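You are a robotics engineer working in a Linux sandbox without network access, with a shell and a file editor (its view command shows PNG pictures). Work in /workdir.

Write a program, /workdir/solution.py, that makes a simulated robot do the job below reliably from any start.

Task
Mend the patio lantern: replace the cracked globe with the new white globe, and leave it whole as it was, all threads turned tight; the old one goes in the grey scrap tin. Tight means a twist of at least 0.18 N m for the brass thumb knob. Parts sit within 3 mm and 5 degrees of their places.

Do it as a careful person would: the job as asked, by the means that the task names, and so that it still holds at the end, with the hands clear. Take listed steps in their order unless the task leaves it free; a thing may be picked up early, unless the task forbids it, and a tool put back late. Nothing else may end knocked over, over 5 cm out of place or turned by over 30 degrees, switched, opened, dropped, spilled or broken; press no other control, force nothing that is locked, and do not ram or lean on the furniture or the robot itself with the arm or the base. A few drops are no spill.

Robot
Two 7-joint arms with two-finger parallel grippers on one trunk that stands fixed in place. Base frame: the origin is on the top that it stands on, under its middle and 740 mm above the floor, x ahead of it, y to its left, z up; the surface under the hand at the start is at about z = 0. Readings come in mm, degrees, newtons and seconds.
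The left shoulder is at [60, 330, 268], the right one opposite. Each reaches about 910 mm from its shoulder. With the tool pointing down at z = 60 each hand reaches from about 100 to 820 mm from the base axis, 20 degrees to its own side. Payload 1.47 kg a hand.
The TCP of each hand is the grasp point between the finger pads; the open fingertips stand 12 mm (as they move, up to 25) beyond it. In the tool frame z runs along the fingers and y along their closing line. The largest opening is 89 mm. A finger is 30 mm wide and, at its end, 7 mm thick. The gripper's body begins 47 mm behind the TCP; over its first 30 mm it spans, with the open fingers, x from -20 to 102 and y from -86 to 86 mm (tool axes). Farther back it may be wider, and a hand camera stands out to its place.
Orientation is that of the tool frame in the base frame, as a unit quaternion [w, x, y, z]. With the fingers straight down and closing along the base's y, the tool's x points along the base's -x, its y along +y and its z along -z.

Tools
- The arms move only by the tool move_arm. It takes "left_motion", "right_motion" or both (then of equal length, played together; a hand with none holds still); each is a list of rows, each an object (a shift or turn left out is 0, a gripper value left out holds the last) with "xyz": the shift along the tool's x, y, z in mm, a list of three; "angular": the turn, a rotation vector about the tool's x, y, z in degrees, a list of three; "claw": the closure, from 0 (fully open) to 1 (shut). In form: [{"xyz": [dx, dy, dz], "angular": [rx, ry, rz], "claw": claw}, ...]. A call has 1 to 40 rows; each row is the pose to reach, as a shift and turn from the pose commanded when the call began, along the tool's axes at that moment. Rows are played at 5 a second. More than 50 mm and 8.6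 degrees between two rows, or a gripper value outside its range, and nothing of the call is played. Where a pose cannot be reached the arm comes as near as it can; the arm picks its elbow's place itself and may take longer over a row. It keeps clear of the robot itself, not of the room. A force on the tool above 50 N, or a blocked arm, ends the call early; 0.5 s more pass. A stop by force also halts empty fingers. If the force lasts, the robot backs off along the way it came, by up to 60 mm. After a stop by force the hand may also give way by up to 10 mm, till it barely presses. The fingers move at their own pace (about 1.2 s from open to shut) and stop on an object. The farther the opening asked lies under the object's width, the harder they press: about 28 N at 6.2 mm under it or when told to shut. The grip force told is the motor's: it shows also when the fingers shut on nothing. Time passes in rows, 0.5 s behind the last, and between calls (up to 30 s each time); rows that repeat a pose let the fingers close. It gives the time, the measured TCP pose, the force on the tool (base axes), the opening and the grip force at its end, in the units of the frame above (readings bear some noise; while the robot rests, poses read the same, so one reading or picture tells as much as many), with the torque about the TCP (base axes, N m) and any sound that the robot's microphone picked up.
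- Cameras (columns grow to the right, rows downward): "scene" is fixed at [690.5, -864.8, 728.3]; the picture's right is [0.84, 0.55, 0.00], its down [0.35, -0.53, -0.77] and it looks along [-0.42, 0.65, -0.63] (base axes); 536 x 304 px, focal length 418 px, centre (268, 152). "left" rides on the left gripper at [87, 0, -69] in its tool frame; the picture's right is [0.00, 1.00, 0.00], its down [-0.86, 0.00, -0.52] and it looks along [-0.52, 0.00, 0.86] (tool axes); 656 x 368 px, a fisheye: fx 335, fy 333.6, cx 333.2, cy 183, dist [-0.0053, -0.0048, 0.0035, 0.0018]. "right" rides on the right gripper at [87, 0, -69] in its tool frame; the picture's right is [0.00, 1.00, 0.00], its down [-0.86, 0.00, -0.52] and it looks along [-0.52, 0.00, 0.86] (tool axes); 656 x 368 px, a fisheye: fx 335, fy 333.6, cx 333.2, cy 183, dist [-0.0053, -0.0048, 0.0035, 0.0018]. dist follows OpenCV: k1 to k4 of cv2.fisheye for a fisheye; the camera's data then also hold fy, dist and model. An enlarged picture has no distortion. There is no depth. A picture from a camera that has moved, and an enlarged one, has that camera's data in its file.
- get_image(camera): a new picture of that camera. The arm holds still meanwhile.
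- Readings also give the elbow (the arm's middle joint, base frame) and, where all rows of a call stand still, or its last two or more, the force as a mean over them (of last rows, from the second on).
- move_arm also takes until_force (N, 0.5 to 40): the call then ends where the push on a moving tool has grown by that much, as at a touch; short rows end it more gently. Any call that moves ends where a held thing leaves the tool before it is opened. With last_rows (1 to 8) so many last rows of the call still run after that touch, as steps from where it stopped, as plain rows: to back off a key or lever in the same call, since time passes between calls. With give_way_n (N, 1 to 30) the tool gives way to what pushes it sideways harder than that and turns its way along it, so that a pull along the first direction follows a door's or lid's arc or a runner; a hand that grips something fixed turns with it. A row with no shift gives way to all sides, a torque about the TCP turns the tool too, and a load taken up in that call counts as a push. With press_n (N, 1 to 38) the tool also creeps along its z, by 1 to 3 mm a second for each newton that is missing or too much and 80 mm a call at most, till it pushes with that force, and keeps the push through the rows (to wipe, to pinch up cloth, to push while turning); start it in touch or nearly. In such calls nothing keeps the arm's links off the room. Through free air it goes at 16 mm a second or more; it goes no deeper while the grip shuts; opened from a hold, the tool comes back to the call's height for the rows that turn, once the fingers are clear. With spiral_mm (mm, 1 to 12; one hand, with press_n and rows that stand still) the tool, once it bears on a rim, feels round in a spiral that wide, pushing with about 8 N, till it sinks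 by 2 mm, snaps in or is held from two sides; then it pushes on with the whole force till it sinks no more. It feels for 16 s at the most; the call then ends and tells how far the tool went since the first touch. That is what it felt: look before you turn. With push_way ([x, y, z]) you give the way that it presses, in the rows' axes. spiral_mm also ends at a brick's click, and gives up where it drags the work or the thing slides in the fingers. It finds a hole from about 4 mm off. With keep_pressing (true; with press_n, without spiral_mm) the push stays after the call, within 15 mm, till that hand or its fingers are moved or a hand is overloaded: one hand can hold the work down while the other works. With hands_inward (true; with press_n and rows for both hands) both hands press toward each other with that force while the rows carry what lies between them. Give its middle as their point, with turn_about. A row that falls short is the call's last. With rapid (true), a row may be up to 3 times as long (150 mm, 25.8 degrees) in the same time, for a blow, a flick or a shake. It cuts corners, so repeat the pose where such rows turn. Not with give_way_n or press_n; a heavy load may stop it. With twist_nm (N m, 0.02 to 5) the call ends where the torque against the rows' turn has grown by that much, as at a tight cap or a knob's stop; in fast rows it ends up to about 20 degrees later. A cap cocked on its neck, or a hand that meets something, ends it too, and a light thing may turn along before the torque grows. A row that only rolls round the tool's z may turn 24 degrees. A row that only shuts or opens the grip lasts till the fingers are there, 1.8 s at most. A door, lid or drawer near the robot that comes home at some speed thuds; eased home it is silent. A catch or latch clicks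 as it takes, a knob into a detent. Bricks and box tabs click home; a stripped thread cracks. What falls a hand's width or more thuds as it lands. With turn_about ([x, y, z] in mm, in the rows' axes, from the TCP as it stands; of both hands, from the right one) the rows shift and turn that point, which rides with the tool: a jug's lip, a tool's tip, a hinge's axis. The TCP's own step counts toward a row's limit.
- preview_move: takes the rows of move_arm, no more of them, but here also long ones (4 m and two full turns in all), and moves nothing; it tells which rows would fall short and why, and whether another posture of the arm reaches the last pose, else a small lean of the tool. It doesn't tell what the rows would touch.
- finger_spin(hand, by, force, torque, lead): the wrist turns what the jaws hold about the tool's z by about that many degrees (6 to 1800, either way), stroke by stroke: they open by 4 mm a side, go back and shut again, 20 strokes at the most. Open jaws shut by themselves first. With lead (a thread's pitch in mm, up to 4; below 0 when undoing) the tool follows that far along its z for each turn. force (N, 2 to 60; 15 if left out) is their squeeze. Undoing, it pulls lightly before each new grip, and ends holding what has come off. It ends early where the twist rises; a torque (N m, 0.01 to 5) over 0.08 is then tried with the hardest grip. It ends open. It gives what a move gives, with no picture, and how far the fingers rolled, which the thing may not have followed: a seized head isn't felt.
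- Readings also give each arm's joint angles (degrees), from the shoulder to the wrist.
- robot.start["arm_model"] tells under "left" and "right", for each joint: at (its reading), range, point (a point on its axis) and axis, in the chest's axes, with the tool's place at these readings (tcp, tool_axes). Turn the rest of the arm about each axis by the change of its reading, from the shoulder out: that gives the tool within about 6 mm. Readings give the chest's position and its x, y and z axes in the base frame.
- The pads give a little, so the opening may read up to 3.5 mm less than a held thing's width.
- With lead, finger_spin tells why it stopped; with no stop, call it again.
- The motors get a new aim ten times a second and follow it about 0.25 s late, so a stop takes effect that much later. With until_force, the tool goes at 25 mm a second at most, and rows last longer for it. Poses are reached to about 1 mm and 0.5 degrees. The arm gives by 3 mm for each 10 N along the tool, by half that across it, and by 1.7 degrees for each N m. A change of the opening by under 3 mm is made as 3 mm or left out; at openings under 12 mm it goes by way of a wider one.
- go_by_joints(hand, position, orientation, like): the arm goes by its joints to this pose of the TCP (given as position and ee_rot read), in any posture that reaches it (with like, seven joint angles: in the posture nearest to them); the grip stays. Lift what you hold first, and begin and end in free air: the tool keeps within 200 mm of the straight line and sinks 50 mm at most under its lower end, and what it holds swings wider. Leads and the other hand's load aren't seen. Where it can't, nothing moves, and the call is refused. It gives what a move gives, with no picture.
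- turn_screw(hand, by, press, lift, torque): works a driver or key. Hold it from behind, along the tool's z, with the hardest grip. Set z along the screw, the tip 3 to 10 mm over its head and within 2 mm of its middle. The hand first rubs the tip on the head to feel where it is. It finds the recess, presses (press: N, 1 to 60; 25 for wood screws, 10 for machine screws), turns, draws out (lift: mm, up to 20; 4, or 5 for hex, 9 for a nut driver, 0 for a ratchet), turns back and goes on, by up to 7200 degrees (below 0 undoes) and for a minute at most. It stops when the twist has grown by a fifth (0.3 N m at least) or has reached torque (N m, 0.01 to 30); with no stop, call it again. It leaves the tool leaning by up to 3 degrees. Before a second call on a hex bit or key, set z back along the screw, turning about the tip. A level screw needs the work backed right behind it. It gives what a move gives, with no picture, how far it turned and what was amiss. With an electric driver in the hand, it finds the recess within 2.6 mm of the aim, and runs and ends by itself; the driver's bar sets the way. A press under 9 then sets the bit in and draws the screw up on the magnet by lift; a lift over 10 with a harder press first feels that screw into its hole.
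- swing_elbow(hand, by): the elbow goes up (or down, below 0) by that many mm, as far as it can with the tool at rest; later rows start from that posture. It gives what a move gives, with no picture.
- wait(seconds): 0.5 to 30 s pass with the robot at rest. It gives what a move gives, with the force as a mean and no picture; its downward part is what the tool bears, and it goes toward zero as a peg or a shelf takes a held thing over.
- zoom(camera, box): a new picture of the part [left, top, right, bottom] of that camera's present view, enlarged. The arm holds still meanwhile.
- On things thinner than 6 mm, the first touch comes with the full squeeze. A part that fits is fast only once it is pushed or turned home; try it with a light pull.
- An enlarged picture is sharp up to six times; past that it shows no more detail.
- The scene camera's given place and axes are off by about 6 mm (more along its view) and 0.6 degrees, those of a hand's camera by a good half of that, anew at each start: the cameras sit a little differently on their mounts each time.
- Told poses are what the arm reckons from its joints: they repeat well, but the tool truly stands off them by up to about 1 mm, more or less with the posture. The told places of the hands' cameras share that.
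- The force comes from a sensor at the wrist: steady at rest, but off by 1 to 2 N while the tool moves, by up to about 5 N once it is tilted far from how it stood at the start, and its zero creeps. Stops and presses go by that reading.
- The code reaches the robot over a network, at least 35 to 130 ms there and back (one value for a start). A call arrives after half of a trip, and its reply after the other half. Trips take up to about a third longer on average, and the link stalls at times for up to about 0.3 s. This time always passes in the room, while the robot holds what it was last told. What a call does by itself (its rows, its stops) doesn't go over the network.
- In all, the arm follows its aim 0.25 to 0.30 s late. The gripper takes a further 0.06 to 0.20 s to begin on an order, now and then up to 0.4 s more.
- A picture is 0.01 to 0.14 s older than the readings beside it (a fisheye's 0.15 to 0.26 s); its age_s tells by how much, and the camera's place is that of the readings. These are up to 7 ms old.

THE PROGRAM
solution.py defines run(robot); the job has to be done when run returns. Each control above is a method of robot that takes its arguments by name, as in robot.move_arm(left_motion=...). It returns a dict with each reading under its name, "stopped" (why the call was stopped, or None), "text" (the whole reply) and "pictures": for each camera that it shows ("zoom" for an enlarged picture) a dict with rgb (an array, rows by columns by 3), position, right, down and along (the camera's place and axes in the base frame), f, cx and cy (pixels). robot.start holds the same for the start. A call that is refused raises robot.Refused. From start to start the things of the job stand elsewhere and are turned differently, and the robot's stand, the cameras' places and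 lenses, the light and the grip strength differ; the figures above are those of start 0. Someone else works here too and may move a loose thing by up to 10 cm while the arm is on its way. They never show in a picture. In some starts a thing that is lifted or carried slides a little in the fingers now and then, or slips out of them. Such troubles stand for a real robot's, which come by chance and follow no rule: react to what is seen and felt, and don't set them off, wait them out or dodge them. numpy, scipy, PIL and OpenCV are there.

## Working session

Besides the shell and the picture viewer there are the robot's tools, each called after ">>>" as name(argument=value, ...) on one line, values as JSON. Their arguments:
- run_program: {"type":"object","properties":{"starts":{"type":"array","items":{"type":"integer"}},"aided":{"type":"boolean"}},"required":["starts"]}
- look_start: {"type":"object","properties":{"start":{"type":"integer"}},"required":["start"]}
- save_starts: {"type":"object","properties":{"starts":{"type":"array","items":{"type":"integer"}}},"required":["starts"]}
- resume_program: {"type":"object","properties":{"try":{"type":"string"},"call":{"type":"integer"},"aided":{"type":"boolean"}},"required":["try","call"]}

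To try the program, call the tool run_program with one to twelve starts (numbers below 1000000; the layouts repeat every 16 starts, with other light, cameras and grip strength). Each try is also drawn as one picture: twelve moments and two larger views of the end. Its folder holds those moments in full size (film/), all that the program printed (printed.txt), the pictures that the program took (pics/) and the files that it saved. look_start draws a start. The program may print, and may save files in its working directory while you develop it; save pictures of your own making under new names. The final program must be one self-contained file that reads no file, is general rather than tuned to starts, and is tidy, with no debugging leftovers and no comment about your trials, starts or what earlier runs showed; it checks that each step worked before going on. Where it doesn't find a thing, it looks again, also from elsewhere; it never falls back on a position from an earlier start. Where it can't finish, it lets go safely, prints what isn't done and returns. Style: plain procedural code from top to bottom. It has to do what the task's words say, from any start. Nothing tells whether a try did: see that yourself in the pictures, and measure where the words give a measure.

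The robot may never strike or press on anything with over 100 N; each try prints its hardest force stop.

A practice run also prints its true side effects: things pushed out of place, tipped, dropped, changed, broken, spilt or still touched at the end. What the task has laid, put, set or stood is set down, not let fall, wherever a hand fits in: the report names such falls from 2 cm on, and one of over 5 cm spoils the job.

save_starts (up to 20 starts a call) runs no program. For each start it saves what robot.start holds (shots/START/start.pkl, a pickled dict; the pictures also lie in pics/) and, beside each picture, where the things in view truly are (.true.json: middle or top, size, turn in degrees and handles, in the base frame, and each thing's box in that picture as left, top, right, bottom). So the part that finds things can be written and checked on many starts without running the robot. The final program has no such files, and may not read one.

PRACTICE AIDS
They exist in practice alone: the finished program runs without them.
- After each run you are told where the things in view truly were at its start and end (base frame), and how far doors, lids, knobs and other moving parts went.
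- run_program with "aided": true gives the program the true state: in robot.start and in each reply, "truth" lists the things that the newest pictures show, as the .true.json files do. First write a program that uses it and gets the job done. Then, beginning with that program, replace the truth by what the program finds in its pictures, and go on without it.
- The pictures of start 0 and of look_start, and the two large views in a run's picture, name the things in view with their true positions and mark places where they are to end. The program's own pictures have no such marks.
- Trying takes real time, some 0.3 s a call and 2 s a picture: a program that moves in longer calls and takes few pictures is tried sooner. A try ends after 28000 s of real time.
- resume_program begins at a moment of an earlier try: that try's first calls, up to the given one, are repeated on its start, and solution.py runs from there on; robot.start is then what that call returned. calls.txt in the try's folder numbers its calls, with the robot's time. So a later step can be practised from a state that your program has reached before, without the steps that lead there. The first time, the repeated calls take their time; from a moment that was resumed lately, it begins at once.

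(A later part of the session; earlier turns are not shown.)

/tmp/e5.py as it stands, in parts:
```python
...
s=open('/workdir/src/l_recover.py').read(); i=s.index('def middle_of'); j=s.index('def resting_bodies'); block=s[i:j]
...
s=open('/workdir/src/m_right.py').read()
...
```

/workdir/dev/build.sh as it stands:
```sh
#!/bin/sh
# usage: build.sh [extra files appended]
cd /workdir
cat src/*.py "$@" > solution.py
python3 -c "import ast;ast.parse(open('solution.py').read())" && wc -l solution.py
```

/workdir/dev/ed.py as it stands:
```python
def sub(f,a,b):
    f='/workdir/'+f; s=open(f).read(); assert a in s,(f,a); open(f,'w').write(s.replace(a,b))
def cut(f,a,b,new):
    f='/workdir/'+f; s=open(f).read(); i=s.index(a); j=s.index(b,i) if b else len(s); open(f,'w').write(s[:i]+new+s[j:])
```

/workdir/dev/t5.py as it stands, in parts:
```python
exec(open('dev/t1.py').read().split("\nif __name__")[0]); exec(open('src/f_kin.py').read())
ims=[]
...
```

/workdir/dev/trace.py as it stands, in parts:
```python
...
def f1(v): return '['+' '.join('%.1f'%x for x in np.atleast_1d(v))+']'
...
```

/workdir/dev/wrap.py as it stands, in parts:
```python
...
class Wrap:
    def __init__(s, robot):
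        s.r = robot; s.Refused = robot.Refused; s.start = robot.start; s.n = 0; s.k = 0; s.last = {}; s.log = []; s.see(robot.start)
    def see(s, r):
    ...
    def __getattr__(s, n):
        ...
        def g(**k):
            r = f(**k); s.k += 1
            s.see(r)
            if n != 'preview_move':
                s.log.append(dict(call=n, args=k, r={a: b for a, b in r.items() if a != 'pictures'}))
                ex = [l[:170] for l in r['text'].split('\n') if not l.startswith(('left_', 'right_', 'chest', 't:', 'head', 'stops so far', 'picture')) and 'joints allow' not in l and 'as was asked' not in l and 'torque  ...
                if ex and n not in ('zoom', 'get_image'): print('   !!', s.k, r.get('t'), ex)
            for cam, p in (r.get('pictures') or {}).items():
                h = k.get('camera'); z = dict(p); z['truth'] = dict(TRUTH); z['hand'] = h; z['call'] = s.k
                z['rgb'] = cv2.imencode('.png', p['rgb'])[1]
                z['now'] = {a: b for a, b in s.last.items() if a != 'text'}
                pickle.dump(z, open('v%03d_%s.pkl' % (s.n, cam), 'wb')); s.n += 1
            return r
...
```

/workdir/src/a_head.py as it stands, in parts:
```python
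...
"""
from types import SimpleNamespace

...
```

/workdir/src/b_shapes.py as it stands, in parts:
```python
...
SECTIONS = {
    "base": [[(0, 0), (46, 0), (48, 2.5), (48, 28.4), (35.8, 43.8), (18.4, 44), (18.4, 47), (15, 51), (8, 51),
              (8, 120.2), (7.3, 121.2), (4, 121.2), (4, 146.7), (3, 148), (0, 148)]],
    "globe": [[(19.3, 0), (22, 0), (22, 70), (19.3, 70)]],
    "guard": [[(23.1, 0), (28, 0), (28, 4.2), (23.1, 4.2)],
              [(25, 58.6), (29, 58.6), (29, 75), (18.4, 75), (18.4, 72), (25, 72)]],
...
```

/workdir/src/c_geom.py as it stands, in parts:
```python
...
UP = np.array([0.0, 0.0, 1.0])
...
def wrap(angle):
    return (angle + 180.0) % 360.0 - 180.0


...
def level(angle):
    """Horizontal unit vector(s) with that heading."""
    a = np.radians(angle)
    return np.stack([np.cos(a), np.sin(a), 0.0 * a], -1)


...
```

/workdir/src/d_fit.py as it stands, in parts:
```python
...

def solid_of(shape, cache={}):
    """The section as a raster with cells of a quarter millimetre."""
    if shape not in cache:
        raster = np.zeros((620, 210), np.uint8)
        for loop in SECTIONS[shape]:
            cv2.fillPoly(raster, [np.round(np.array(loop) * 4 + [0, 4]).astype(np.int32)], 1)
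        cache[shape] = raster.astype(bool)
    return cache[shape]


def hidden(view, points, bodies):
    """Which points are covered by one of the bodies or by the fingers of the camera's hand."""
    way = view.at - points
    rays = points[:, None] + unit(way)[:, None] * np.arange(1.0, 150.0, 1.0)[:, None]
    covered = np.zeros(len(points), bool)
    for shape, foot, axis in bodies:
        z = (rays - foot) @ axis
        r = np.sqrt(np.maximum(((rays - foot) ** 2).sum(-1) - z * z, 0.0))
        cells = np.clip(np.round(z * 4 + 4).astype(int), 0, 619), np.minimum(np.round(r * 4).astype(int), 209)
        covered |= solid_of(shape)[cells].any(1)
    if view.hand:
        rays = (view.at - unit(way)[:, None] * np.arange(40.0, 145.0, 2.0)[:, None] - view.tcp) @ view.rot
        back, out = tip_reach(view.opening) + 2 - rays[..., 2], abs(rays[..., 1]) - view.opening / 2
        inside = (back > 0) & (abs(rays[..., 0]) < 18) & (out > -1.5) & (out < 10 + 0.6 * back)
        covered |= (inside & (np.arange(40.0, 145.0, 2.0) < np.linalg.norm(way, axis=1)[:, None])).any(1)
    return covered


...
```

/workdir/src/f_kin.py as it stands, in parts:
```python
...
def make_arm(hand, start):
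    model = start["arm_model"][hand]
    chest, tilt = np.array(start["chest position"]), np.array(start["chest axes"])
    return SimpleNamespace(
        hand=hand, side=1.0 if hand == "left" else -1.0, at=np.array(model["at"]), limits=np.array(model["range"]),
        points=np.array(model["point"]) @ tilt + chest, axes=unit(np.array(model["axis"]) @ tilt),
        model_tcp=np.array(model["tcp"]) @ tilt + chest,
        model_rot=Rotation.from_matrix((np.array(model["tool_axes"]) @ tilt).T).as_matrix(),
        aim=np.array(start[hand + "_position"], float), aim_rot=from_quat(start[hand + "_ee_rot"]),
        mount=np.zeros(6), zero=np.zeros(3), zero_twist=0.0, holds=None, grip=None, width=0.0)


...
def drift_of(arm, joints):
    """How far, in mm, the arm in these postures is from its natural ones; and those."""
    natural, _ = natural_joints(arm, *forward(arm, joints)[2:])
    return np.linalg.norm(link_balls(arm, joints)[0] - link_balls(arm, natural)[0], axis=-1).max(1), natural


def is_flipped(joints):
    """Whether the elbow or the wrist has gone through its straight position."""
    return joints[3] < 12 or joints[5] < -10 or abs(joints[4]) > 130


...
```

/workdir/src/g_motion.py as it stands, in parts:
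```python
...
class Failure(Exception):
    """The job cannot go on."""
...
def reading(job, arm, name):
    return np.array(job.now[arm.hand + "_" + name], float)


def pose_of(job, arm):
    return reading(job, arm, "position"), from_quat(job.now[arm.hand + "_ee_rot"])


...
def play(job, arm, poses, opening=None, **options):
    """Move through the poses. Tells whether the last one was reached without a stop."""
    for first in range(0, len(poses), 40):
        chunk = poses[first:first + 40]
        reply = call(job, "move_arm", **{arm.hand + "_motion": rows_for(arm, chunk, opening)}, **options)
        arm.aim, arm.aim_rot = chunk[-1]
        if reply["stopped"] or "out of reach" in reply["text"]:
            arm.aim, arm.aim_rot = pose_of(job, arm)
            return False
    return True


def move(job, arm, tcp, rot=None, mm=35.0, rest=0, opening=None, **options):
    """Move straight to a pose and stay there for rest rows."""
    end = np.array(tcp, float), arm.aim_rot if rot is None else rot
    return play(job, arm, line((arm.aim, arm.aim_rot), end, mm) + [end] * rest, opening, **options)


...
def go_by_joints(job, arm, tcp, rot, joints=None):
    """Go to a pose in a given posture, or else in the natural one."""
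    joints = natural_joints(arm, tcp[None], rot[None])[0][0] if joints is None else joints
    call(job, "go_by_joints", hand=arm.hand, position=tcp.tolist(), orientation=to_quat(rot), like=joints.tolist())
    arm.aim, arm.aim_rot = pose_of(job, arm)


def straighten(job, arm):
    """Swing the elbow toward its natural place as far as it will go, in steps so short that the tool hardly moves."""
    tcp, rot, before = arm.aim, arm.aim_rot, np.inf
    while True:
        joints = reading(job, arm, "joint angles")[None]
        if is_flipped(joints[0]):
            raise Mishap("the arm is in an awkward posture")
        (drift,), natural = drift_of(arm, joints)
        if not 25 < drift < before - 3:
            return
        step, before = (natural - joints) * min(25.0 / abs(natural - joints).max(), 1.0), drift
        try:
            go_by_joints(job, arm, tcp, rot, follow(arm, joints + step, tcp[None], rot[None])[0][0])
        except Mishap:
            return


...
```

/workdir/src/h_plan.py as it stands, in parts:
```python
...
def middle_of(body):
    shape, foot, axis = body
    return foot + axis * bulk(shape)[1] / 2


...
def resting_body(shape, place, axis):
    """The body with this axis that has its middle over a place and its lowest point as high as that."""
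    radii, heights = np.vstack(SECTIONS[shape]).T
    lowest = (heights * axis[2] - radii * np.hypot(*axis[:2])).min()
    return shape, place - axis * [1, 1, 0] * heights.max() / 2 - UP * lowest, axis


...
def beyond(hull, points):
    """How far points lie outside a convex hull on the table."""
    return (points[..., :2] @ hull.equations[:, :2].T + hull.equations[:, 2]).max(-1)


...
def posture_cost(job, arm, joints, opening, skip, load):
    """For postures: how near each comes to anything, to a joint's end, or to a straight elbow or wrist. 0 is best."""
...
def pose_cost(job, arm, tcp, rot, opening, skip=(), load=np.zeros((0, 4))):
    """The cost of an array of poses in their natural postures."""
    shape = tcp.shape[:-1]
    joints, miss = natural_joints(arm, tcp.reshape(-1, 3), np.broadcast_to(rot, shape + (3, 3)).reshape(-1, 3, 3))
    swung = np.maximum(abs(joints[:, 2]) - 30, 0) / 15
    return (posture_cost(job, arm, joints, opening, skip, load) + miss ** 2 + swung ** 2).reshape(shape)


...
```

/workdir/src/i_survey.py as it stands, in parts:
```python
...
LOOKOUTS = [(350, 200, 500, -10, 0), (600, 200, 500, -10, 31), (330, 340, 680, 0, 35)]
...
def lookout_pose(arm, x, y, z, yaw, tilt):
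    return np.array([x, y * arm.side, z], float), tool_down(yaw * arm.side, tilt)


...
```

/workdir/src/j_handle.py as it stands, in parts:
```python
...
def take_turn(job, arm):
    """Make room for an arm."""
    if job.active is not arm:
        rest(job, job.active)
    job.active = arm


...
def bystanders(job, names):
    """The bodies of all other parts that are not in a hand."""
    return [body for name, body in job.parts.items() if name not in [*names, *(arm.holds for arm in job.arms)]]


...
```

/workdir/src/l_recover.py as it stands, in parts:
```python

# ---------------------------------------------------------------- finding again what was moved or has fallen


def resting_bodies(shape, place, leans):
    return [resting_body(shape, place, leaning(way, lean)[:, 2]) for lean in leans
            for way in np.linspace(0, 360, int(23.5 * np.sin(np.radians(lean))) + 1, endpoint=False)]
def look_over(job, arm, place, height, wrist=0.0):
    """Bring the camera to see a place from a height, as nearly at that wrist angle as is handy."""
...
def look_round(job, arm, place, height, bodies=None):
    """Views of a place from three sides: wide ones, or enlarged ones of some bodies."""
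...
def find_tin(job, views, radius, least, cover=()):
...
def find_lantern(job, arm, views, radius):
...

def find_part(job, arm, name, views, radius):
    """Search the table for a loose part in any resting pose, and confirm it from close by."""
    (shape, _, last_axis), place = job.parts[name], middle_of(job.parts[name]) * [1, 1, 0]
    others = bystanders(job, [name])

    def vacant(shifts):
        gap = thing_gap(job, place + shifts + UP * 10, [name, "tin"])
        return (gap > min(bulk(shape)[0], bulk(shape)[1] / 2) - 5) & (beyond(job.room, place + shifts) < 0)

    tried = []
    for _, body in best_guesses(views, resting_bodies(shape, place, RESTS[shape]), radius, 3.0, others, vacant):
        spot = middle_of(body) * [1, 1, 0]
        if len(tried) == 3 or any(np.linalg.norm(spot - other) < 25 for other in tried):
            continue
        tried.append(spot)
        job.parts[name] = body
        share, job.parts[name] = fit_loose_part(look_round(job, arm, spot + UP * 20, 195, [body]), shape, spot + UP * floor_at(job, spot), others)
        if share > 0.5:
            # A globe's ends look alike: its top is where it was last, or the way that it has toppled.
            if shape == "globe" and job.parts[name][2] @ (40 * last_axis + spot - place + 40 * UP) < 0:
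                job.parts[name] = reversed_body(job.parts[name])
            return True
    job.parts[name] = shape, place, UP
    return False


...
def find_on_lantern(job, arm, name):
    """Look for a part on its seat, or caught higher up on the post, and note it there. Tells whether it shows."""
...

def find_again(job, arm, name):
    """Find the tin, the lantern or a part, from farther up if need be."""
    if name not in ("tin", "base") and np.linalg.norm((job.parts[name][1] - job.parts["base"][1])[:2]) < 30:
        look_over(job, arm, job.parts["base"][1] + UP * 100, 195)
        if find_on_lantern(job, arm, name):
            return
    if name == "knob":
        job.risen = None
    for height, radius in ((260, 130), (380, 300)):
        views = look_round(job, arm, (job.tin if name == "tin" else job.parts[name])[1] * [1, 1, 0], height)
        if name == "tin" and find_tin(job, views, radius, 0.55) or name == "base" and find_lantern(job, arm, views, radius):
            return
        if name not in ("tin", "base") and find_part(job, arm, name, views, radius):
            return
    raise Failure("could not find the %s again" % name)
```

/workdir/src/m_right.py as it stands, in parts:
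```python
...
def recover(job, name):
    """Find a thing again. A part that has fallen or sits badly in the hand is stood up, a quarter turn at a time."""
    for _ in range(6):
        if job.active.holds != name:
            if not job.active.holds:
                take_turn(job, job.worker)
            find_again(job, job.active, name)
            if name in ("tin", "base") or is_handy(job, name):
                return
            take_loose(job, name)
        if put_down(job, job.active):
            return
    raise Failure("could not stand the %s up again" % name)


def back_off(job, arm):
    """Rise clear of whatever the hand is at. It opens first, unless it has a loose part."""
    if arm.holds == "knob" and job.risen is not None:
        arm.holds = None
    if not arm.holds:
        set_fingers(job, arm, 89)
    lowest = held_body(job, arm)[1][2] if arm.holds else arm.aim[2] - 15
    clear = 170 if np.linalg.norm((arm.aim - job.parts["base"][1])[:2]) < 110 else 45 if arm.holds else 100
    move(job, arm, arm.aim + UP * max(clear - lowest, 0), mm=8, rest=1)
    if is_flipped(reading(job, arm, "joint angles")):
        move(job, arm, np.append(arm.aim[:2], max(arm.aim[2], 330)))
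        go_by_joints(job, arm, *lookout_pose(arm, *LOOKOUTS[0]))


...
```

View /workdir/dev/m.png

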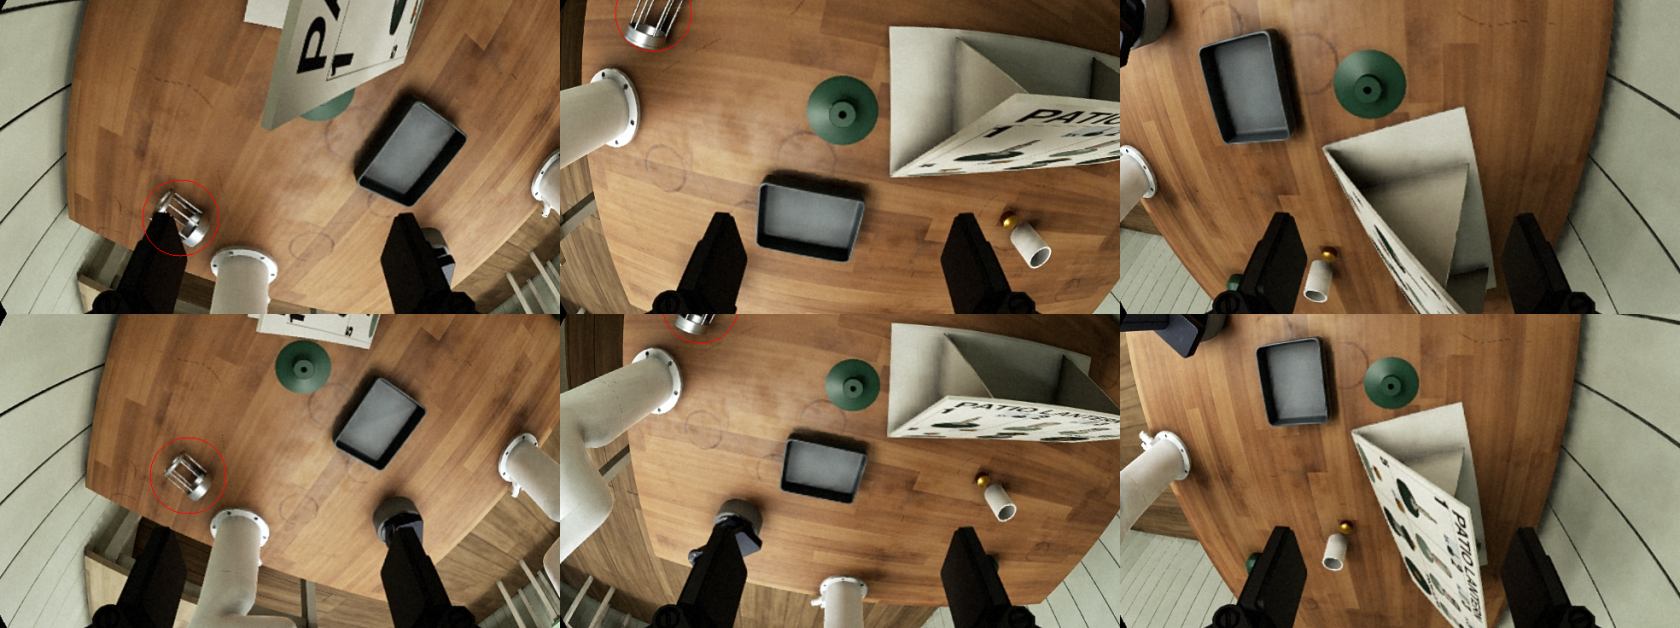

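```bash
cd /workdir && cp -r src bak/src_0630 && cat > /tmp/e6.py <<'E'
exec(open('/workdir/dev/ed.py').read())
sub('src/a_head.py','from types import SimpleNamespace','from contextlib import suppress\nfrom functools import lru_cache\nfrom types import SimpleNamespace')
cut('src/d_fit.py','def solid_of','def hidden','''@lru_cache
def solid_of(shape):
    """The section as a raster with cells of a quarter millimetre."""
    raster = np.zeros((620, 210), np.uint8)
    for loop in SECTIONS[shape]:
        cv2.fillPoly(raster, [np.round(np.array(loop) * 4 + [0, 4]).astype(np.int32)], 1)
    return raster.astype(bool)


''')
sub('src/f_kin.py','grip=None, width=0.0)','grip=None, width=0.0, balks=[])')
sub('src/g_motion.py','''        if reply["stopped"] or "out of reach" in reply["text"]:
            arm.aim, arm.aim_rot = pose_of(job, arm)
            return False
''','''        balked = "out of reach" in reply["text"] or "blocked" in (reply["stopped"] or "")
        if balked:
            arm.balks += [pose_of(job, arm), poses[-1]]
        if balked or reply["stopped"]:
            arm.aim, arm.aim_rot = pose_of(job, arm)
            return False
''')
sub('src/h_plan.py','''    """The cost of an array of poses in their natural postures."""''','''    """The cost of an array of poses in their natural postures. Those near one at which the arm has balked cost more."""''')
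sub('src/h_plan.py','''    return (posture_cost(job, arm, joints, opening, skip, load) + miss ** 2 + swung ** 2).reshape(shape)
''','''    cost = (posture_cost(job, arm, joints, opening, skip, load) + miss ** 2 + swung ** 2).reshape(shape)
    for place, way in arm.balks:
        cost += 3 * np.exp(-(np.linalg.norm(tcp - place, axis=-1) / 60) ** 2 - 8 * (3 - (rot * way).sum((-1, -2))))
    return cost
''')
cut('src/l_recover.py','def find_part','    def vacant','''def find_part(job, arm, name, views, place):
    """Search round a place for a loose part in any resting pose, and confirm it from close by."""
    before = shape, _, last_axis = job.parts[name]
    others = bystanders(job, [name])

''')
sub('src/l_recover.py','RESTS[shape]), radius, 3.0, others, vacant)','RESTS[shape]), STRAY, 3.0, others, vacant)')
sub('src/l_recover.py','''(40 * last_axis + spot - place + 40 * UP) < 0:''','''(40 * last_axis + (spot - middle_of(before)) * [1, 1, 0] + 40 * UP) < 0:''')
sub('src/l_recover.py','''    job.parts[name] = shape, place, UP
    return False
''','''    job.parts[name] = resting_body(shape, middle_of(before) * [1, 1, 0], UP)
    return False
''')
sub('src/l_recover.py','''has fallen

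''','''has fallen

STRAY = 130.0    # how far round a place one search goes

''')
cut('src/l_recover.py','def find_again',None,'''def find_again(job, name):
    """Find the tin or the lantern, from farther up if need be, or a part, farther and farther from where it was."""
    last = (job.tin[1] if name == "tin" else middle_of(job.parts[name])) * [1, 1, 0]
    if name in ("tin", "base"):
        for height, radius in ((260, STRAY), (380, 300)):
            views = look_round(job, job.active, last, height)
            if find_tin(job, views, radius, 0.55) if name == "tin" else find_lantern(job, job.active, views, radius):
                return
    else:
        if np.linalg.norm(last - job.parts["base"][1]) < 30:
            look_over(job, job.active, job.parts["base"][1] + UP * 100, 195)
            if find_on_lantern(job, job.active, name):
                return
        if name == "knob":
            job.risen = None
        for place in [last, *(last + 170 * n * level(angle) for n in (1, 2, 3) for angle in np.arange(0, 360, 60 / n))]:
            reach = {arm.hand: np.linalg.norm((place - arm.points[1])[:2]) for arm in job.arms}
            arm = min(job.arms, key=lambda arm: abs(reach[arm.hand] - 450) + 250 * (arm is not job.worker))
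            if place is last or beyond(job.room, place) < 0 and 100 < reach[arm.hand] < 900 and place[0] > 0:
                take_turn(job, arm)
                if find_part(job, arm, name, look_round(job, arm, place, 260), place):
                    return
    raise Failure("could not find the %s again" % name)
''')
sub('src/m_right.py','find_again(job, job.active, name)','find_again(job, name)')
sub('src/m_right.py','''    if is_flipped(reading(job, arm, "joint angles")):
        move(job, arm, np.append(arm.aim[:2], max(arm.aim[2], 330)))
        go_by_joints(job, arm, *lookout_pose(arm, *LOOKOUTS[0]))
''','''    joints = reading(job, arm, "joint angles")
    if is_flipped(joints) or drift_of(arm, joints[None])[0][0] > 140:
        move(job, arm, np.append(arm.aim[:2], max(arm.aim[2], 330)))
        for lookout in LOOKOUTS:
            with suppress(Mishap):
                return go_by_joints(job, arm, *lookout_pose(arm, *lookout))
''')
sub('dev/x_fall.py','find_again(job, arm, name)','find_again(job, name)')
sub('dev/wrap.py',"and n != 'swing_elbow']","and n != 'swing_elbow' and not (l.startswith('hardest') and l in s.said)]; s.said |= set(ex)")
sub('dev/wrap.py',"s.log = []; s.see","s.log = []; s.said = set(); s.see")
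E
python3 /tmp/e6.py && sed -n '/^def find_part/,/^def in_tin/p' src/l_recover.py && cat dev/p2.py | head -50 && python3 --version
```

```text
def find_part(job, arm, name, views, place):
    """Search round a place for a loose part in any resting pose, and confirm it from close by."""
    before = shape, _, last_axis = job.parts[name]
    others = bystanders(job, [name])

    def vacant(shifts):
        gap = thing_gap(job, place + shifts + UP * 10, [name, "tin"])
        return (gap > min(bulk(shape)[0], bulk(shape)[1] / 2) - 5) & (beyond(job.room, place + shifts) < 0)

    tried = []
    for _, body in best_guesses(views, resting_bodies(shape, place, RESTS[shape]), STRAY, 3.0, others, vacant):
        spot = middle_of(body) * [1, 1, 0]
        if len(tried) == 3 or any(np.linalg.norm(spot - other) < 25 for other in tried):
            continue
        tried.append(spot)
        job.parts[name] = body
        share, job.parts[name] = fit_loose_part(look_round(job, arm, spot + UP * 20, 195, [body]), shape, spot + UP * floor_at(job, spot), others)
        if share > 0.5:
            # A globe's ends look alike: its top is where it was last, or the way that it has toppled.
            if shape == "globe" and job.parts[name][2] @ (40 * last_axis + (spot - middle_of(before)) * [1, 1, 0] + 40 * UP) < 0:
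                job.parts[name] = reversed_body(job.parts[name])
            return True
    job.parts[name] = resting_body(shape, middle_of(before) * [1, 1, 0], UP)
    return False


def in_tin(job, point):
exec(open('/workdir/dev/p1.py').read().split("if __name__")[0])
rng=np.random.default_rng(0); OUT=[]
def set_down(job,arm,spot,rot):
    tcp,rot=placing_pose(arm,spot,rot); sh,gf,ga=arm.grip; n=arm.holds; job.parts[n]=(sh,tcp+rot@gf,rot@ga); arm.holds=None
    OUT.append('>%.0f/%.0f(%.0f)'%(tilt_of(rot),wrap(yaw_of(rot)-azimuth_of(arm,spot)),pose_cost(job,arm,tcp[None],rot,arm.width+24,[n])[0])); return lean_of(rot@ga)<30
for k in map(int,sys.argv[1:] or range(16)):
    job=mkjob(k); w=job.worker=choose_worker(job); L=job.parts['base'][1]; OUT[:]=['%2d'%k]; home={a.hand:(a.aim,a.aim_rot) for a in job.arms}
    def hold(a,n,tcp,rot,width): a.aim,a.aim_rot=tcp,rot; sh,foot,axis=job.parts[n]; a.holds,a.grip,a.width=n,(sh,(foot-tcp)@rot,axis@rot),width
    for n in ('knob','hood','guard'):
        rot=best_grip(job,[w],n,job.parts[n][1])[2][0]; hold(w,n,grip_pose(n,job.parts[n][1],rot),rot,GRIPS[n][0]); put_down(job,w); OUT[-1]='d%.0f'%np.linalg.norm(job.parts[n][1]-L)
    for n,lean in (('knob',87),('guard',90),('knob',180),('new globe',90),('hood',180)):
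        keep=job.parts[n]; sh=keep[0]
        job.parts[n]=resting_body(sh,keep[1]+rng.normal(0,20,3)*[1,1,0],leaning(rng.uniform(0,360),lean)[:,2]); OUT.append('|'+n[:2])
        for it in range(4):
            for a in job.arms: a.aim,a.aim_rot=home[a.hand]
            c,a,tcp,rot,width=min((loose_grip(job,a,n) for a in job.arms),key=lambda g:g[0]); hold(a,n,tcp,rot,width); OUT.append(' %s%.0f(%.0f)'%('' if a is w else '*',tilt_of(rot),c))
            if put_down(job,a) or n=='hood': break
        job.parts[n]=keep
    print(''.join(OUT))
Python 3.13.15
```

```bash
cd /workdir && cat >> dev/trace.py <<'E'
_bg=best_guesses
def best_guesses(views,bodies,radius,*a,**k):
    r=_bg(views,bodies,radius,*a,**k)
    if radius==STRAY:
        o=[]
        for s,b in r:
            if all(np.linalg.norm(middle_of(b)-m)>25 for _,m in o): o.append((s,middle_of(b)))
        print('   guesses',' '.join('%.2f%s'%(s,f1(m[:2])) for s,m in o[:3]))
    return r
E
cat > dev/nl.sh <<'E'
for d in "$@"; do echo "== $d"; grep 'RAISED\|!!\|stopped:\|CRASH\|find_part\|letting\|route\|loose_grip\|guesses\|^done\|tighten' $d/log.txt | grep -v 'the push on\|row 1.\]$' | sed -E 's/the commanded pose is now the measured one//; s/ F\[.*//; s/ t[0-9]+ / /; s/([0-9])\.[0-9]([] ])/\1\2/g; s/np.float64//g; s/ knob\[.*//; s/^done.*/done/' | grep -v 'held thing left' | cut -c1-${W:-130}; done
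E
dev/build.sh dev/trace.py dev/wrap.py
```

```text
1857 solution.py
```

>>> run_program(starts=[208,209,210,211,212,213,214,215,216,217,218,219], aided=true)

```text
start 208: the program ran to its end; ended at 564 s after 364 calls; force stops 0; side effects: none; picture: runs/025_start208/film.png
truly, at the start (base frame, mm): lantern base middle [411.0, -463.0, 74.0], turned -177.0 degrees; new white globe middle [497.0, -229.0, 35.0], turned -18.0 degrees; wire guard middle [411.0, -463.0, 82.0], turned -177.0 degrees; lantern hood middle [411.0, -463.0, 131.0], turned -177.0 degrees; brass thumb knob middle [411.0, -463.0, 151.0], turned -177.0 degrees; cracked globe middle [411.0, -463.0, 79.0], turned -177.0 degrees; lantern scrap top [226.0, 14.0, 4.0], turned -45.0 degrees; grey scrap tin middle [226.0, 14.0, 15.0], turned -45.0 degrees; lantern leaflet middle [583.0, -19.0, 133.0], turned -31.0 degrees
truly, at the end (base frame, mm): lantern base middle [402.0, -456.0, 74.0], turned -179.0 degrees; new white globe middle [402.0, -455.0, 79.0], turned -55.0 degrees; wire guard middle [402.0, -456.0, 82.0], turned -178.0 degrees; lantern hood middle [402.0, -455.0, 131.0], turned -134.0 degrees; brass thumb knob middle [402.0, -456.0, 151.0], turned -118.0 degrees; cracked globe middle [225.0, 14.0, 39.0], turned -91.0 degrees; lantern scrap top [226.0, 14.0, 4.0], turned -45.0 degrees

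start 209: the program ran to its end; ended at 588 s after 379 calls; force stops 0; side effects: none; picture: runs/025_start209/film.png
truly, at the start (base frame, mm): lantern base middle [686.0, -191.0, 74.0], turned -82.0 degrees; new white globe middle [798.0, 71.0, 35.0], turned 34.0 degrees; wire guard middle [686.0, -191.0, 82.0], turned -82.0 degrees; lantern hood middle [686.0, -191.0, 131.0], turned -82.0 degrees; brass thumb knob middle [686.0, -191.0, 151.0], turned -82.0 degrees; cracked globe middle [686.0, -191.0, 79.0], turned -82.0 degrees; lantern scrap top [300.0, 20.0, 4.0], turned 0.0 degrees; grey scrap tin middle [300.0, 20.0, 15.0], turned 0.0 degrees
truly, at the end (base frame, mm): lantern base middle [690.0, -192.0, 74.0], turned -77.0 degrees; new white globe middle [690.0, -191.0, 79.0], turned -13.0 degrees; wire guard middle [691.0, -191.0, 82.0], turned -74.0 degrees; lantern hood middle [690.0, -191.0, 131.0], turned -61.0 degrees; brass thumb knob middle [690.0, -192.0, 151.0], turned -42.0 degrees; cracked globe middle [300.0, 19.0, 39.0], turned -32.0 degrees; lantern scrap top [300.0, 20.0, 4.0], turned 0.0 degrees

start 210: the program ran to its end; ended at 253 s after 162 calls; force stops 0; side effects: none; picture: runs/025_start210/film.png
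truly, at the start (base frame, mm): lantern base middle [473.0, 282.0, 74.0], turned 80.0 degrees; new white globe middle [546.0, 124.0, 35.0], turned -10.0 degrees; wire guard middle [473.0, 282.0, 82.0], turned 80.0 degrees; lantern hood middle [473.0, 282.0, 131.0], turned 80.0 degrees; brass thumb knob middle [473.0, 282.0, 151.0], turned 80.0 degrees; cracked globe middle [473.0, 282.0, 79.0], turned 80.0 degrees; lantern scrap top [800.0, -20.0, 4.0], turned 180.0 degrees; lantern leaflet middle [654.0, -266.0, 133.0], turned -179.0 degrees
truly, at the end (base frame, mm): lantern base middle [473.0, 282.0, 74.0], turned 80.0 degrees; new white globe middle [546.0, 124.0, 35.0], turned -10.0 degrees; wire guard middle [473.0, 282.0, 82.0], turned 80.0 degrees; lantern hood middle [473.0, 282.0, 131.0], turned 80.0 degrees; brass thumb knob middle [473.0, 282.0, 151.0], turned 80.0 degrees; cracked globe middle [473.0, 282.0, 79.0], turned 80.0 degrees; lantern scrap top [800.0, -20.0, 4.0], turned 180.0 degrees

start 211: the program ran to its end; ended at 588 s after 369 calls; force stops 0; side effects: none; picture: runs/025_start211/film.png
truly, at the start (base frame, mm): lantern base middle [172.0, -136.0, 74.0], turned -130.0 degrees; new white globe middle [408.0, -148.0, 35.0], turned -77.0 degrees; wire guard middle [172.0, -136.0, 82.0], turned -130.0 degrees; lantern hood middle [172.0, -136.0, 131.0], turned -130.0 degrees; brass thumb knob middle [172.0, -136.0, 151.0], turned -130.0 degrees; cracked globe middle [172.0, -136.0, 79.0], turned -130.0 degrees; lantern scrap top [370.0, 250.0, 4.0], turned -90.0 degrees; lantern leaflet middle [591.0, -60.0, 133.0], turned -94.0 degrees; grey scrap tin middle [370.0, 250.0, 15.0], turned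 -90.0 degrees
truly, at the end (base frame, mm): lantern base middle [175.0, -125.0, 74.0], turned -123.0 degrees; new white globe middle [175.0, -124.0, 79.0], turned -88.0 degrees; wire guard middle [175.0, -125.0, 82.0], turned -122.0 degrees; lantern hood middle [175.0, -125.0, 131.0], turned -91.0 degrees; brass thumb knob middle [175.0, -125.0, 151.0], turned -78.0 degrees; cracked globe middle [372.0, 251.0, 39.0], turned -67.0 degrees; lantern scrap top [370.0, 250.0, 4.0], turned -90.0 degrees

start 212: the program ran to its end; ended at 638 s after 390 calls; force stops 0; side effects: none; picture: runs/025_start212/film.png
truly, at the start (base frame, mm): lantern base middle [555.0, -119.0, 74.0], turned -107.0 degrees; new white globe middle [662.0, -231.0, 35.0], turned 7.0 degrees; wire guard middle [555.0, -119.0, 82.0], turned -107.0 degrees; lantern hood middle [555.0, -119.0, 131.0], turned -107.0 degrees; brass thumb knob middle [555.0, -119.0, 151.0], turned -107.0 degrees; cracked globe middle [555.0, -119.0, 79.0], turned -107.0 degrees; lantern scrap top [200.0, 20.0, 4.0], turned 0.0 degrees; grey scrap tin middle [200.0, 20.0, 15.0], turned 0.0 degrees; lantern leaflet middle [360.0, 325.0, 133.0], turned 12.0 degrees
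truly, at the end (base frame, mm): lantern base middle [550.0, -122.0, 74.0], turned -103.0 degrees; new white globe middle [551.0, -121.0, 79.0], turned 24.0 degrees; wire guard middle [551.0, -121.0, 82.0], turned -83.0 degrees; lantern hood middle [551.0, -121.0, 131.0], turned -97.0 degrees; brass thumb knob middle [550.0, -122.0, 151.0], turned -72.0 degrees; cracked globe middle [200.0, 20.0, 39.0], turned -61.0 degrees; lantern scrap top [200.0, 20.0, 4.0], turned 0.0 degrees

start 213: the program ran to its end; ended at 576 s after 365 calls; force stops 0; side effects: none; picture: runs/025_start213/film.png
truly, at the start (base frame, mm): lantern base middle [314.0, -326.0, 74.0], turned 177.0 degrees; new white globe middle [375.0, -169.0, 35.0], turned -166.0 degrees; wire guard middle [314.0, -326.0, 82.0], turned 177.0 degrees; lantern hood middle [314.0, -326.0, 131.0], turned 177.0 degrees; brass thumb knob middle [314.0, -326.0, 151.0], turned 177.0 degrees; cracked globe middle [314.0, -326.0, 79.0], turned 177.0 degrees; lantern scrap top [370.0, 250.0, 4.0], turned -90.0 degrees; lantern leaflet middle [589.0, -54.0, 133.0], turned -96.0 degrees
truly, at the end (base frame, mm): lantern base middle [302.0, -323.0, 74.0], turned -173.0 degrees; new white globe middle [302.0, -323.0, 79.0], turned 142.0 degrees; wire guard middle [302.0, -323.0, 82.0], turned -158.0 degrees; lantern hood middle [302.0, -322.0, 131.0], turned -152.0 degrees; brass thumb knob middle [302.0, -323.0, 151.0], turned -44.0 degrees; cracked globe middle [369.0, 249.0, 39.0], turned -118.0 degrees; lantern scrap top [370.0, 250.0, 4.0], turned -90.0 degrees

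start 214: the program ran to its end; ended at 560 s after 365 calls; force stops 0; side effects: none; picture: runs/025_start214/film.png
truly, at the start (base frame, mm): lantern base middle [386.0, 208.0, 74.0], turned 66.0 degrees; new white globe middle [432.0, 96.0, 35.0], turned -92.0 degrees; wire guard middle [386.0, 208.0, 82.0], turned 66.0 degrees; lantern hood middle [386.0, 208.0, 131.0], turned 66.0 degrees; brass thumb knob middle [386.0, 208.0, 151.0], turned 66.0 degrees; cracked globe middle [386.0, 208.0, 79.0], turned 66.0 degrees; lantern scrap top [800.0, -20.0, 4.0], turned 180.0 degrees
truly, at the end (base frame, mm): lantern base middle [377.0, 212.0, 74.0], turned 67.0 degrees; new white globe middle [376.0, 213.0, 79.0], turned -65.0 degrees; wire guard middle [376.0, 213.0, 82.0], turned 65.0 degrees; lantern hood middle [377.0, 212.0, 131.0], turned 92.0 degrees; brass thumb knob middle [377.0, 212.0, 151.0], turned 152.0 degrees; cracked globe middle [800.0, -20.0, 39.0], turned 107.0 degrees; lantern scrap top [800.0, -20.0, 4.0], turned 180.0 degrees

start 215: the program ran to its end; ended at 563 s after 370 calls; force stops 0; side effects: none; picture: runs/025_start215/film.png
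truly, at the start (base frame, mm): lantern base middle [437.0, 253.0, 74.0], turned 43.0 degrees; new white globe middle [337.0, 26.0, 35.0], turned 20.0 degrees; wire guard middle [437.0, 253.0, 82.0], turned 43.0 degrees; lantern hood middle [437.0, 253.0, 131.0], turned 43.0 degrees; brass thumb knob middle [437.0, 253.0, 151.0], turned 43.0 degrees; cracked globe middle [437.0, 253.0, 79.0], turned 43.0 degrees; lantern scrap top [800.0, -20.0, 4.0], turned 180.0 degrees; lantern leaflet middle [472.0, -314.0, 133.0], turned -161.0 degrees
truly, at the end (base frame, mm): lantern base middle [430.0, 255.0, 74.0], turned 42.0 degrees; new white globe middle [430.0, 255.0, 79.0], turned 53.0 degrees; wire guard middle [431.0, 255.0, 82.0], turned 42.0 degrees; lantern hood middle [431.0, 255.0, 131.0], turned 74.0 degrees; brass thumb knob middle [430.0, 255.0, 151.0], turned 177.0 degrees; cracked globe middle [800.0, -22.0, 39.0], turned 76.0 degrees; lantern scrap top [800.0, -20.0, 4.0], turned 180.0 degrees

start 216: the program ran to its end; ended at 804 s after 496 calls; force stops 0; side effects: none; picture: runs/025_start216/film.png
truly, at the start (base frame, mm): lantern base middle [164.0, -194.0, 74.0], turned -131.0 degrees; new white globe middle [345.0, -194.0, 35.0], turned 4.0 degrees; wire guard middle [164.0, -194.0, 82.0], turned -131.0 degrees; lantern hood middle [164.0, -194.0, 131.0], turned -131.0 degrees; brass thumb knob middle [164.0, -194.0, 151.0], turned -131.0 degrees; cracked globe middle [164.0, -194.0, 79.0], turned -131.0 degrees; lantern scrap top [370.0, 150.0, 4.0], turned -90.0 degrees; grey scrap tin middle [370.0, 150.0, 15.0], turned -90.0 degrees; lantern leaflet middle [649.0, -43.0, 133.0], turned -85.0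 degrees
truly, at the end (base frame, mm): lantern base middle [159.0, -199.0, 74.0], turned -125.0 degrees; new white globe middle [159.0, -198.0, 79.0], turned -39.0 degrees; wire guard middle [159.0, -198.0, 82.0], turned -153.0 degrees; lantern hood middle [160.0, -199.0, 131.0], turned -100.0 degrees; brass thumb knob middle [159.0, -199.0, 151.0], turned 41.0 degrees; cracked globe middle [370.0, 148.0, 39.0], turned -20.0 degrees; lantern scrap top [370.0, 150.0, 4.0], turned -90.0 degrees

start 217: the program ran to its end; ended at 581 s after 375 calls; force stops 0; side effects: none; picture: runs/025_start217/film.png
truly, at the start (base frame, mm): lantern base middle [568.0, -304.0, 74.0], turned -63.0 degrees; new white globe middle [726.0, -52.0, 35.0], turned 1.0 degrees; wire guard middle [568.0, -304.0, 82.0], turned -63.0 degrees; lantern hood middle [568.0, -304.0, 131.0], turned -63.0 degrees; brass thumb knob middle [568.0, -304.0, 151.0], turned -63.0 degrees; cracked globe middle [568.0, -304.0, 79.0], turned -63.0 degrees; lantern scrap top [300.0, 20.0, 4.0], turned 0.0 degrees; grey scrap tin middle [300.0, 20.0, 15.0], turned 0.0 degrees; lantern leaflet middle [431.0, 325.0, 133.0], turned -11.0 degrees
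truly, at the end (base frame, mm): lantern base middle [564.0, -303.0, 74.0], turned -63.0 degrees; new white globe middle [564.0, -302.0, 79.0], turned -18.0 degrees; wire guard middle [565.0, -302.0, 82.0], turned -63.0 degrees; lantern hood middle [565.0, -302.0, 131.0], turned -37.0 degrees; brass thumb knob middle [564.0, -303.0, 151.0], turned 20.0 degrees; cracked globe middle [297.0, 20.0, 39.0], turned -10.0 degrees; lantern scrap top [300.0, 20.0, 4.0], turned 0.0 degrees

start 218: the program ran to its end; ended at 608 s after 384 calls; force stops 0; side effects: none; picture: runs/025_start218/film.png
truly, at the start (base frame, mm): lantern base middle [627.0, -292.0, 74.0], turned -74.0 degrees; new white globe middle [669.0, 117.0, 35.0], turned 164.0 degrees; wire guard middle [627.0, -292.0, 82.0], turned -74.0 degrees; lantern hood middle [627.0, -292.0, 131.0], turned -74.0 degrees; brass thumb knob middle [627.0, -292.0, 151.0], turned -74.0 degrees; cracked globe middle [627.0, -292.0, 79.0], turned -74.0 degrees; lantern scrap top [300.0, 20.0, 4.0], turned 0.0 degrees; grey scrap tin middle [300.0, 20.0, 15.0], turned 0.0 degrees
truly, at the end (base frame, mm): lantern base middle [623.0, -288.0, 74.0], turned -64.0 degrees; new white globe middle [623.0, -288.0, 79.0], turned 142.0 degrees; wire guard middle [624.0, -288.0, 82.0], turned -64.0 degrees; lantern hood middle [624.0, -289.0, 131.0], turned -60.0 degrees; brass thumb knob middle [623.0, -288.0, 151.0], turned -37.0 degrees; cracked globe middle [299.0, 22.0, 39.0], turned -22.0 degrees; lantern scrap top [300.0, 20.0, 4.0], turned 0.0 degrees

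start 219: the program ran to its end; ended at 631 s after 386 calls; force stops 0; side effects: none; picture: runs/025_start219/film.png
truly, at the start (base frame, mm): lantern base middle [237.0, 108.0, 74.0], turned 48.0 degrees; new white globe middle [519.0, -103.0, 35.0], turned -68.0 degrees; wire guard middle [237.0, 108.0, 82.0], turned 48.0 degrees; lantern hood middle [237.0, 108.0, 131.0], turned 48.0 degrees; brass thumb knob middle [237.0, 108.0, 151.0], turned 48.0 degrees; cracked globe middle [237.0, 108.0, 79.0], turned 48.0 degrees; lantern scrap top [800.0, -20.0, 4.0], turned 180.0 degrees
truly, at the end (base frame, mm): lantern base middle [233.0, 98.0, 74.0], turned 56.0 degrees; new white globe middle [233.0, 97.0, 79.0], turned -28.0 degrees; wire guard middle [233.0, 98.0, 82.0], turned 56.0 degrees; lantern hood middle [233.0, 98.0, 131.0], turned 89.0 degrees; brass thumb knob middle [233.0, 98.0, 151.0], turned 115.0 degrees; cracked globe middle [799.0, -21.0, 39.0], turned 34.0 degrees; lantern scrap top [800.0, -20.0, 4.0], turned 180.0 degrees
```

```bash
cd /workdir && sh dev/nl.sh runs/025_start2{08,09,10,11,12,13,14,15,16,17,18,19} 2>&1 | head -150; ls runs | grep 025
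```

```text
== runs/025_start208
#334 tighten True 0.23
done
== runs/025_start209
#349 tighten True 0.23
done
== runs/025_start210
#26 calibrate RAISED Mishap("the lantern's outline does not fit its pictures")
#40 calibrate RAISED Mishap("the lantern's outline does not fit its pictures")
#54 calibrate RAISED Mishap("the lantern's outline does not fit its pictures")
#68 calibrate RAISED Mishap("the lantern's outline does not fit its pictures")
#82 calibrate RAISED Mishap("the lantern's outline does not fit its pictures")
#96 calibrate RAISED Mishap("the lantern's outline does not fit its pictures")
#110 calibrate RAISED Mishap("the lantern's outline does not fit its pictures")
#124 calibrate RAISED Mishap("the lantern's outline does not fit its pictures")
#138 calibrate RAISED Mishap("the lantern's outline does not fit its pictures")
#152 calibrate RAISED Mishap("the lantern's outline does not fit its pictures")
stopped: the lantern's outline does not fit its pictures. Not done: locate the lantern; unscrew the knob; take off the hood; take 
== runs/025_start211
#338 tighten True 0.23
done
== runs/025_start212
#207 hover_over RAISED Mishap('the guard is not where it was', 'guard')
   guesses 0.84[379 -61]
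#221 find_part True sh0.89 [-0 0 1] guard err[-0 -0 -1] tilt 0.1/0
#360 tighten True 0.23
done
== runs/025_start213
#337 tighten True 0.23
done
== runs/025_start214
#332 tighten True 0.23
done
== runs/025_start215
#342 tighten True 0.23
done
== runs/025_start216
#235 hover_over RAISED Mishap('the knob is not where it was', 'knob')
   guesses 0.91[219 -26] 0.52[198 -155] 0.49[66 0]
#250 find_part True sh1.05 [-0 0 1] knob err[1 -0 -0] tilt 0.0/0
#259 stack RAISED Mishap('the knob has slid in the fingers', 'knob')
#277 stack RAISED Mishap('the knob has slid in the fingers', 'knob')
#295 stack RAISED Mishap('the knob has slid in the fingers', 'knob')
#312 stack RAISED Mishap('the knob has slid in the fingers', 'knob')
#329 stack RAISED Mishap('the knob has slid in the fingers', 'knob')
#347 stack RAISED Mishap('the knob has slid in the fingers', 'knob')
#364 stack RAISED Mishap('the knob has slid in the fingers', 'knob')
#466 tighten True 0.23
done
== runs/025_start217
#344 tighten True 0.23
done
== runs/025_start218
#355 tighten True 0.23
done
== runs/025_start219
#185 hover_over RAISED Mishap('the new globe is not where it was', 'new globe')
   guesses 0.94[439 -62]
#199 find_part True sh0.94 [-0 0 1] new globe err[0 -0 -0] tilt 0.1/0
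#357 tighten True 0.23
done
025_start208
025_start209
025_start210
025_start211
025_start212
025_start213
025_start214
025_start215
025_start216
025_start217
025_start218
025_start219
```

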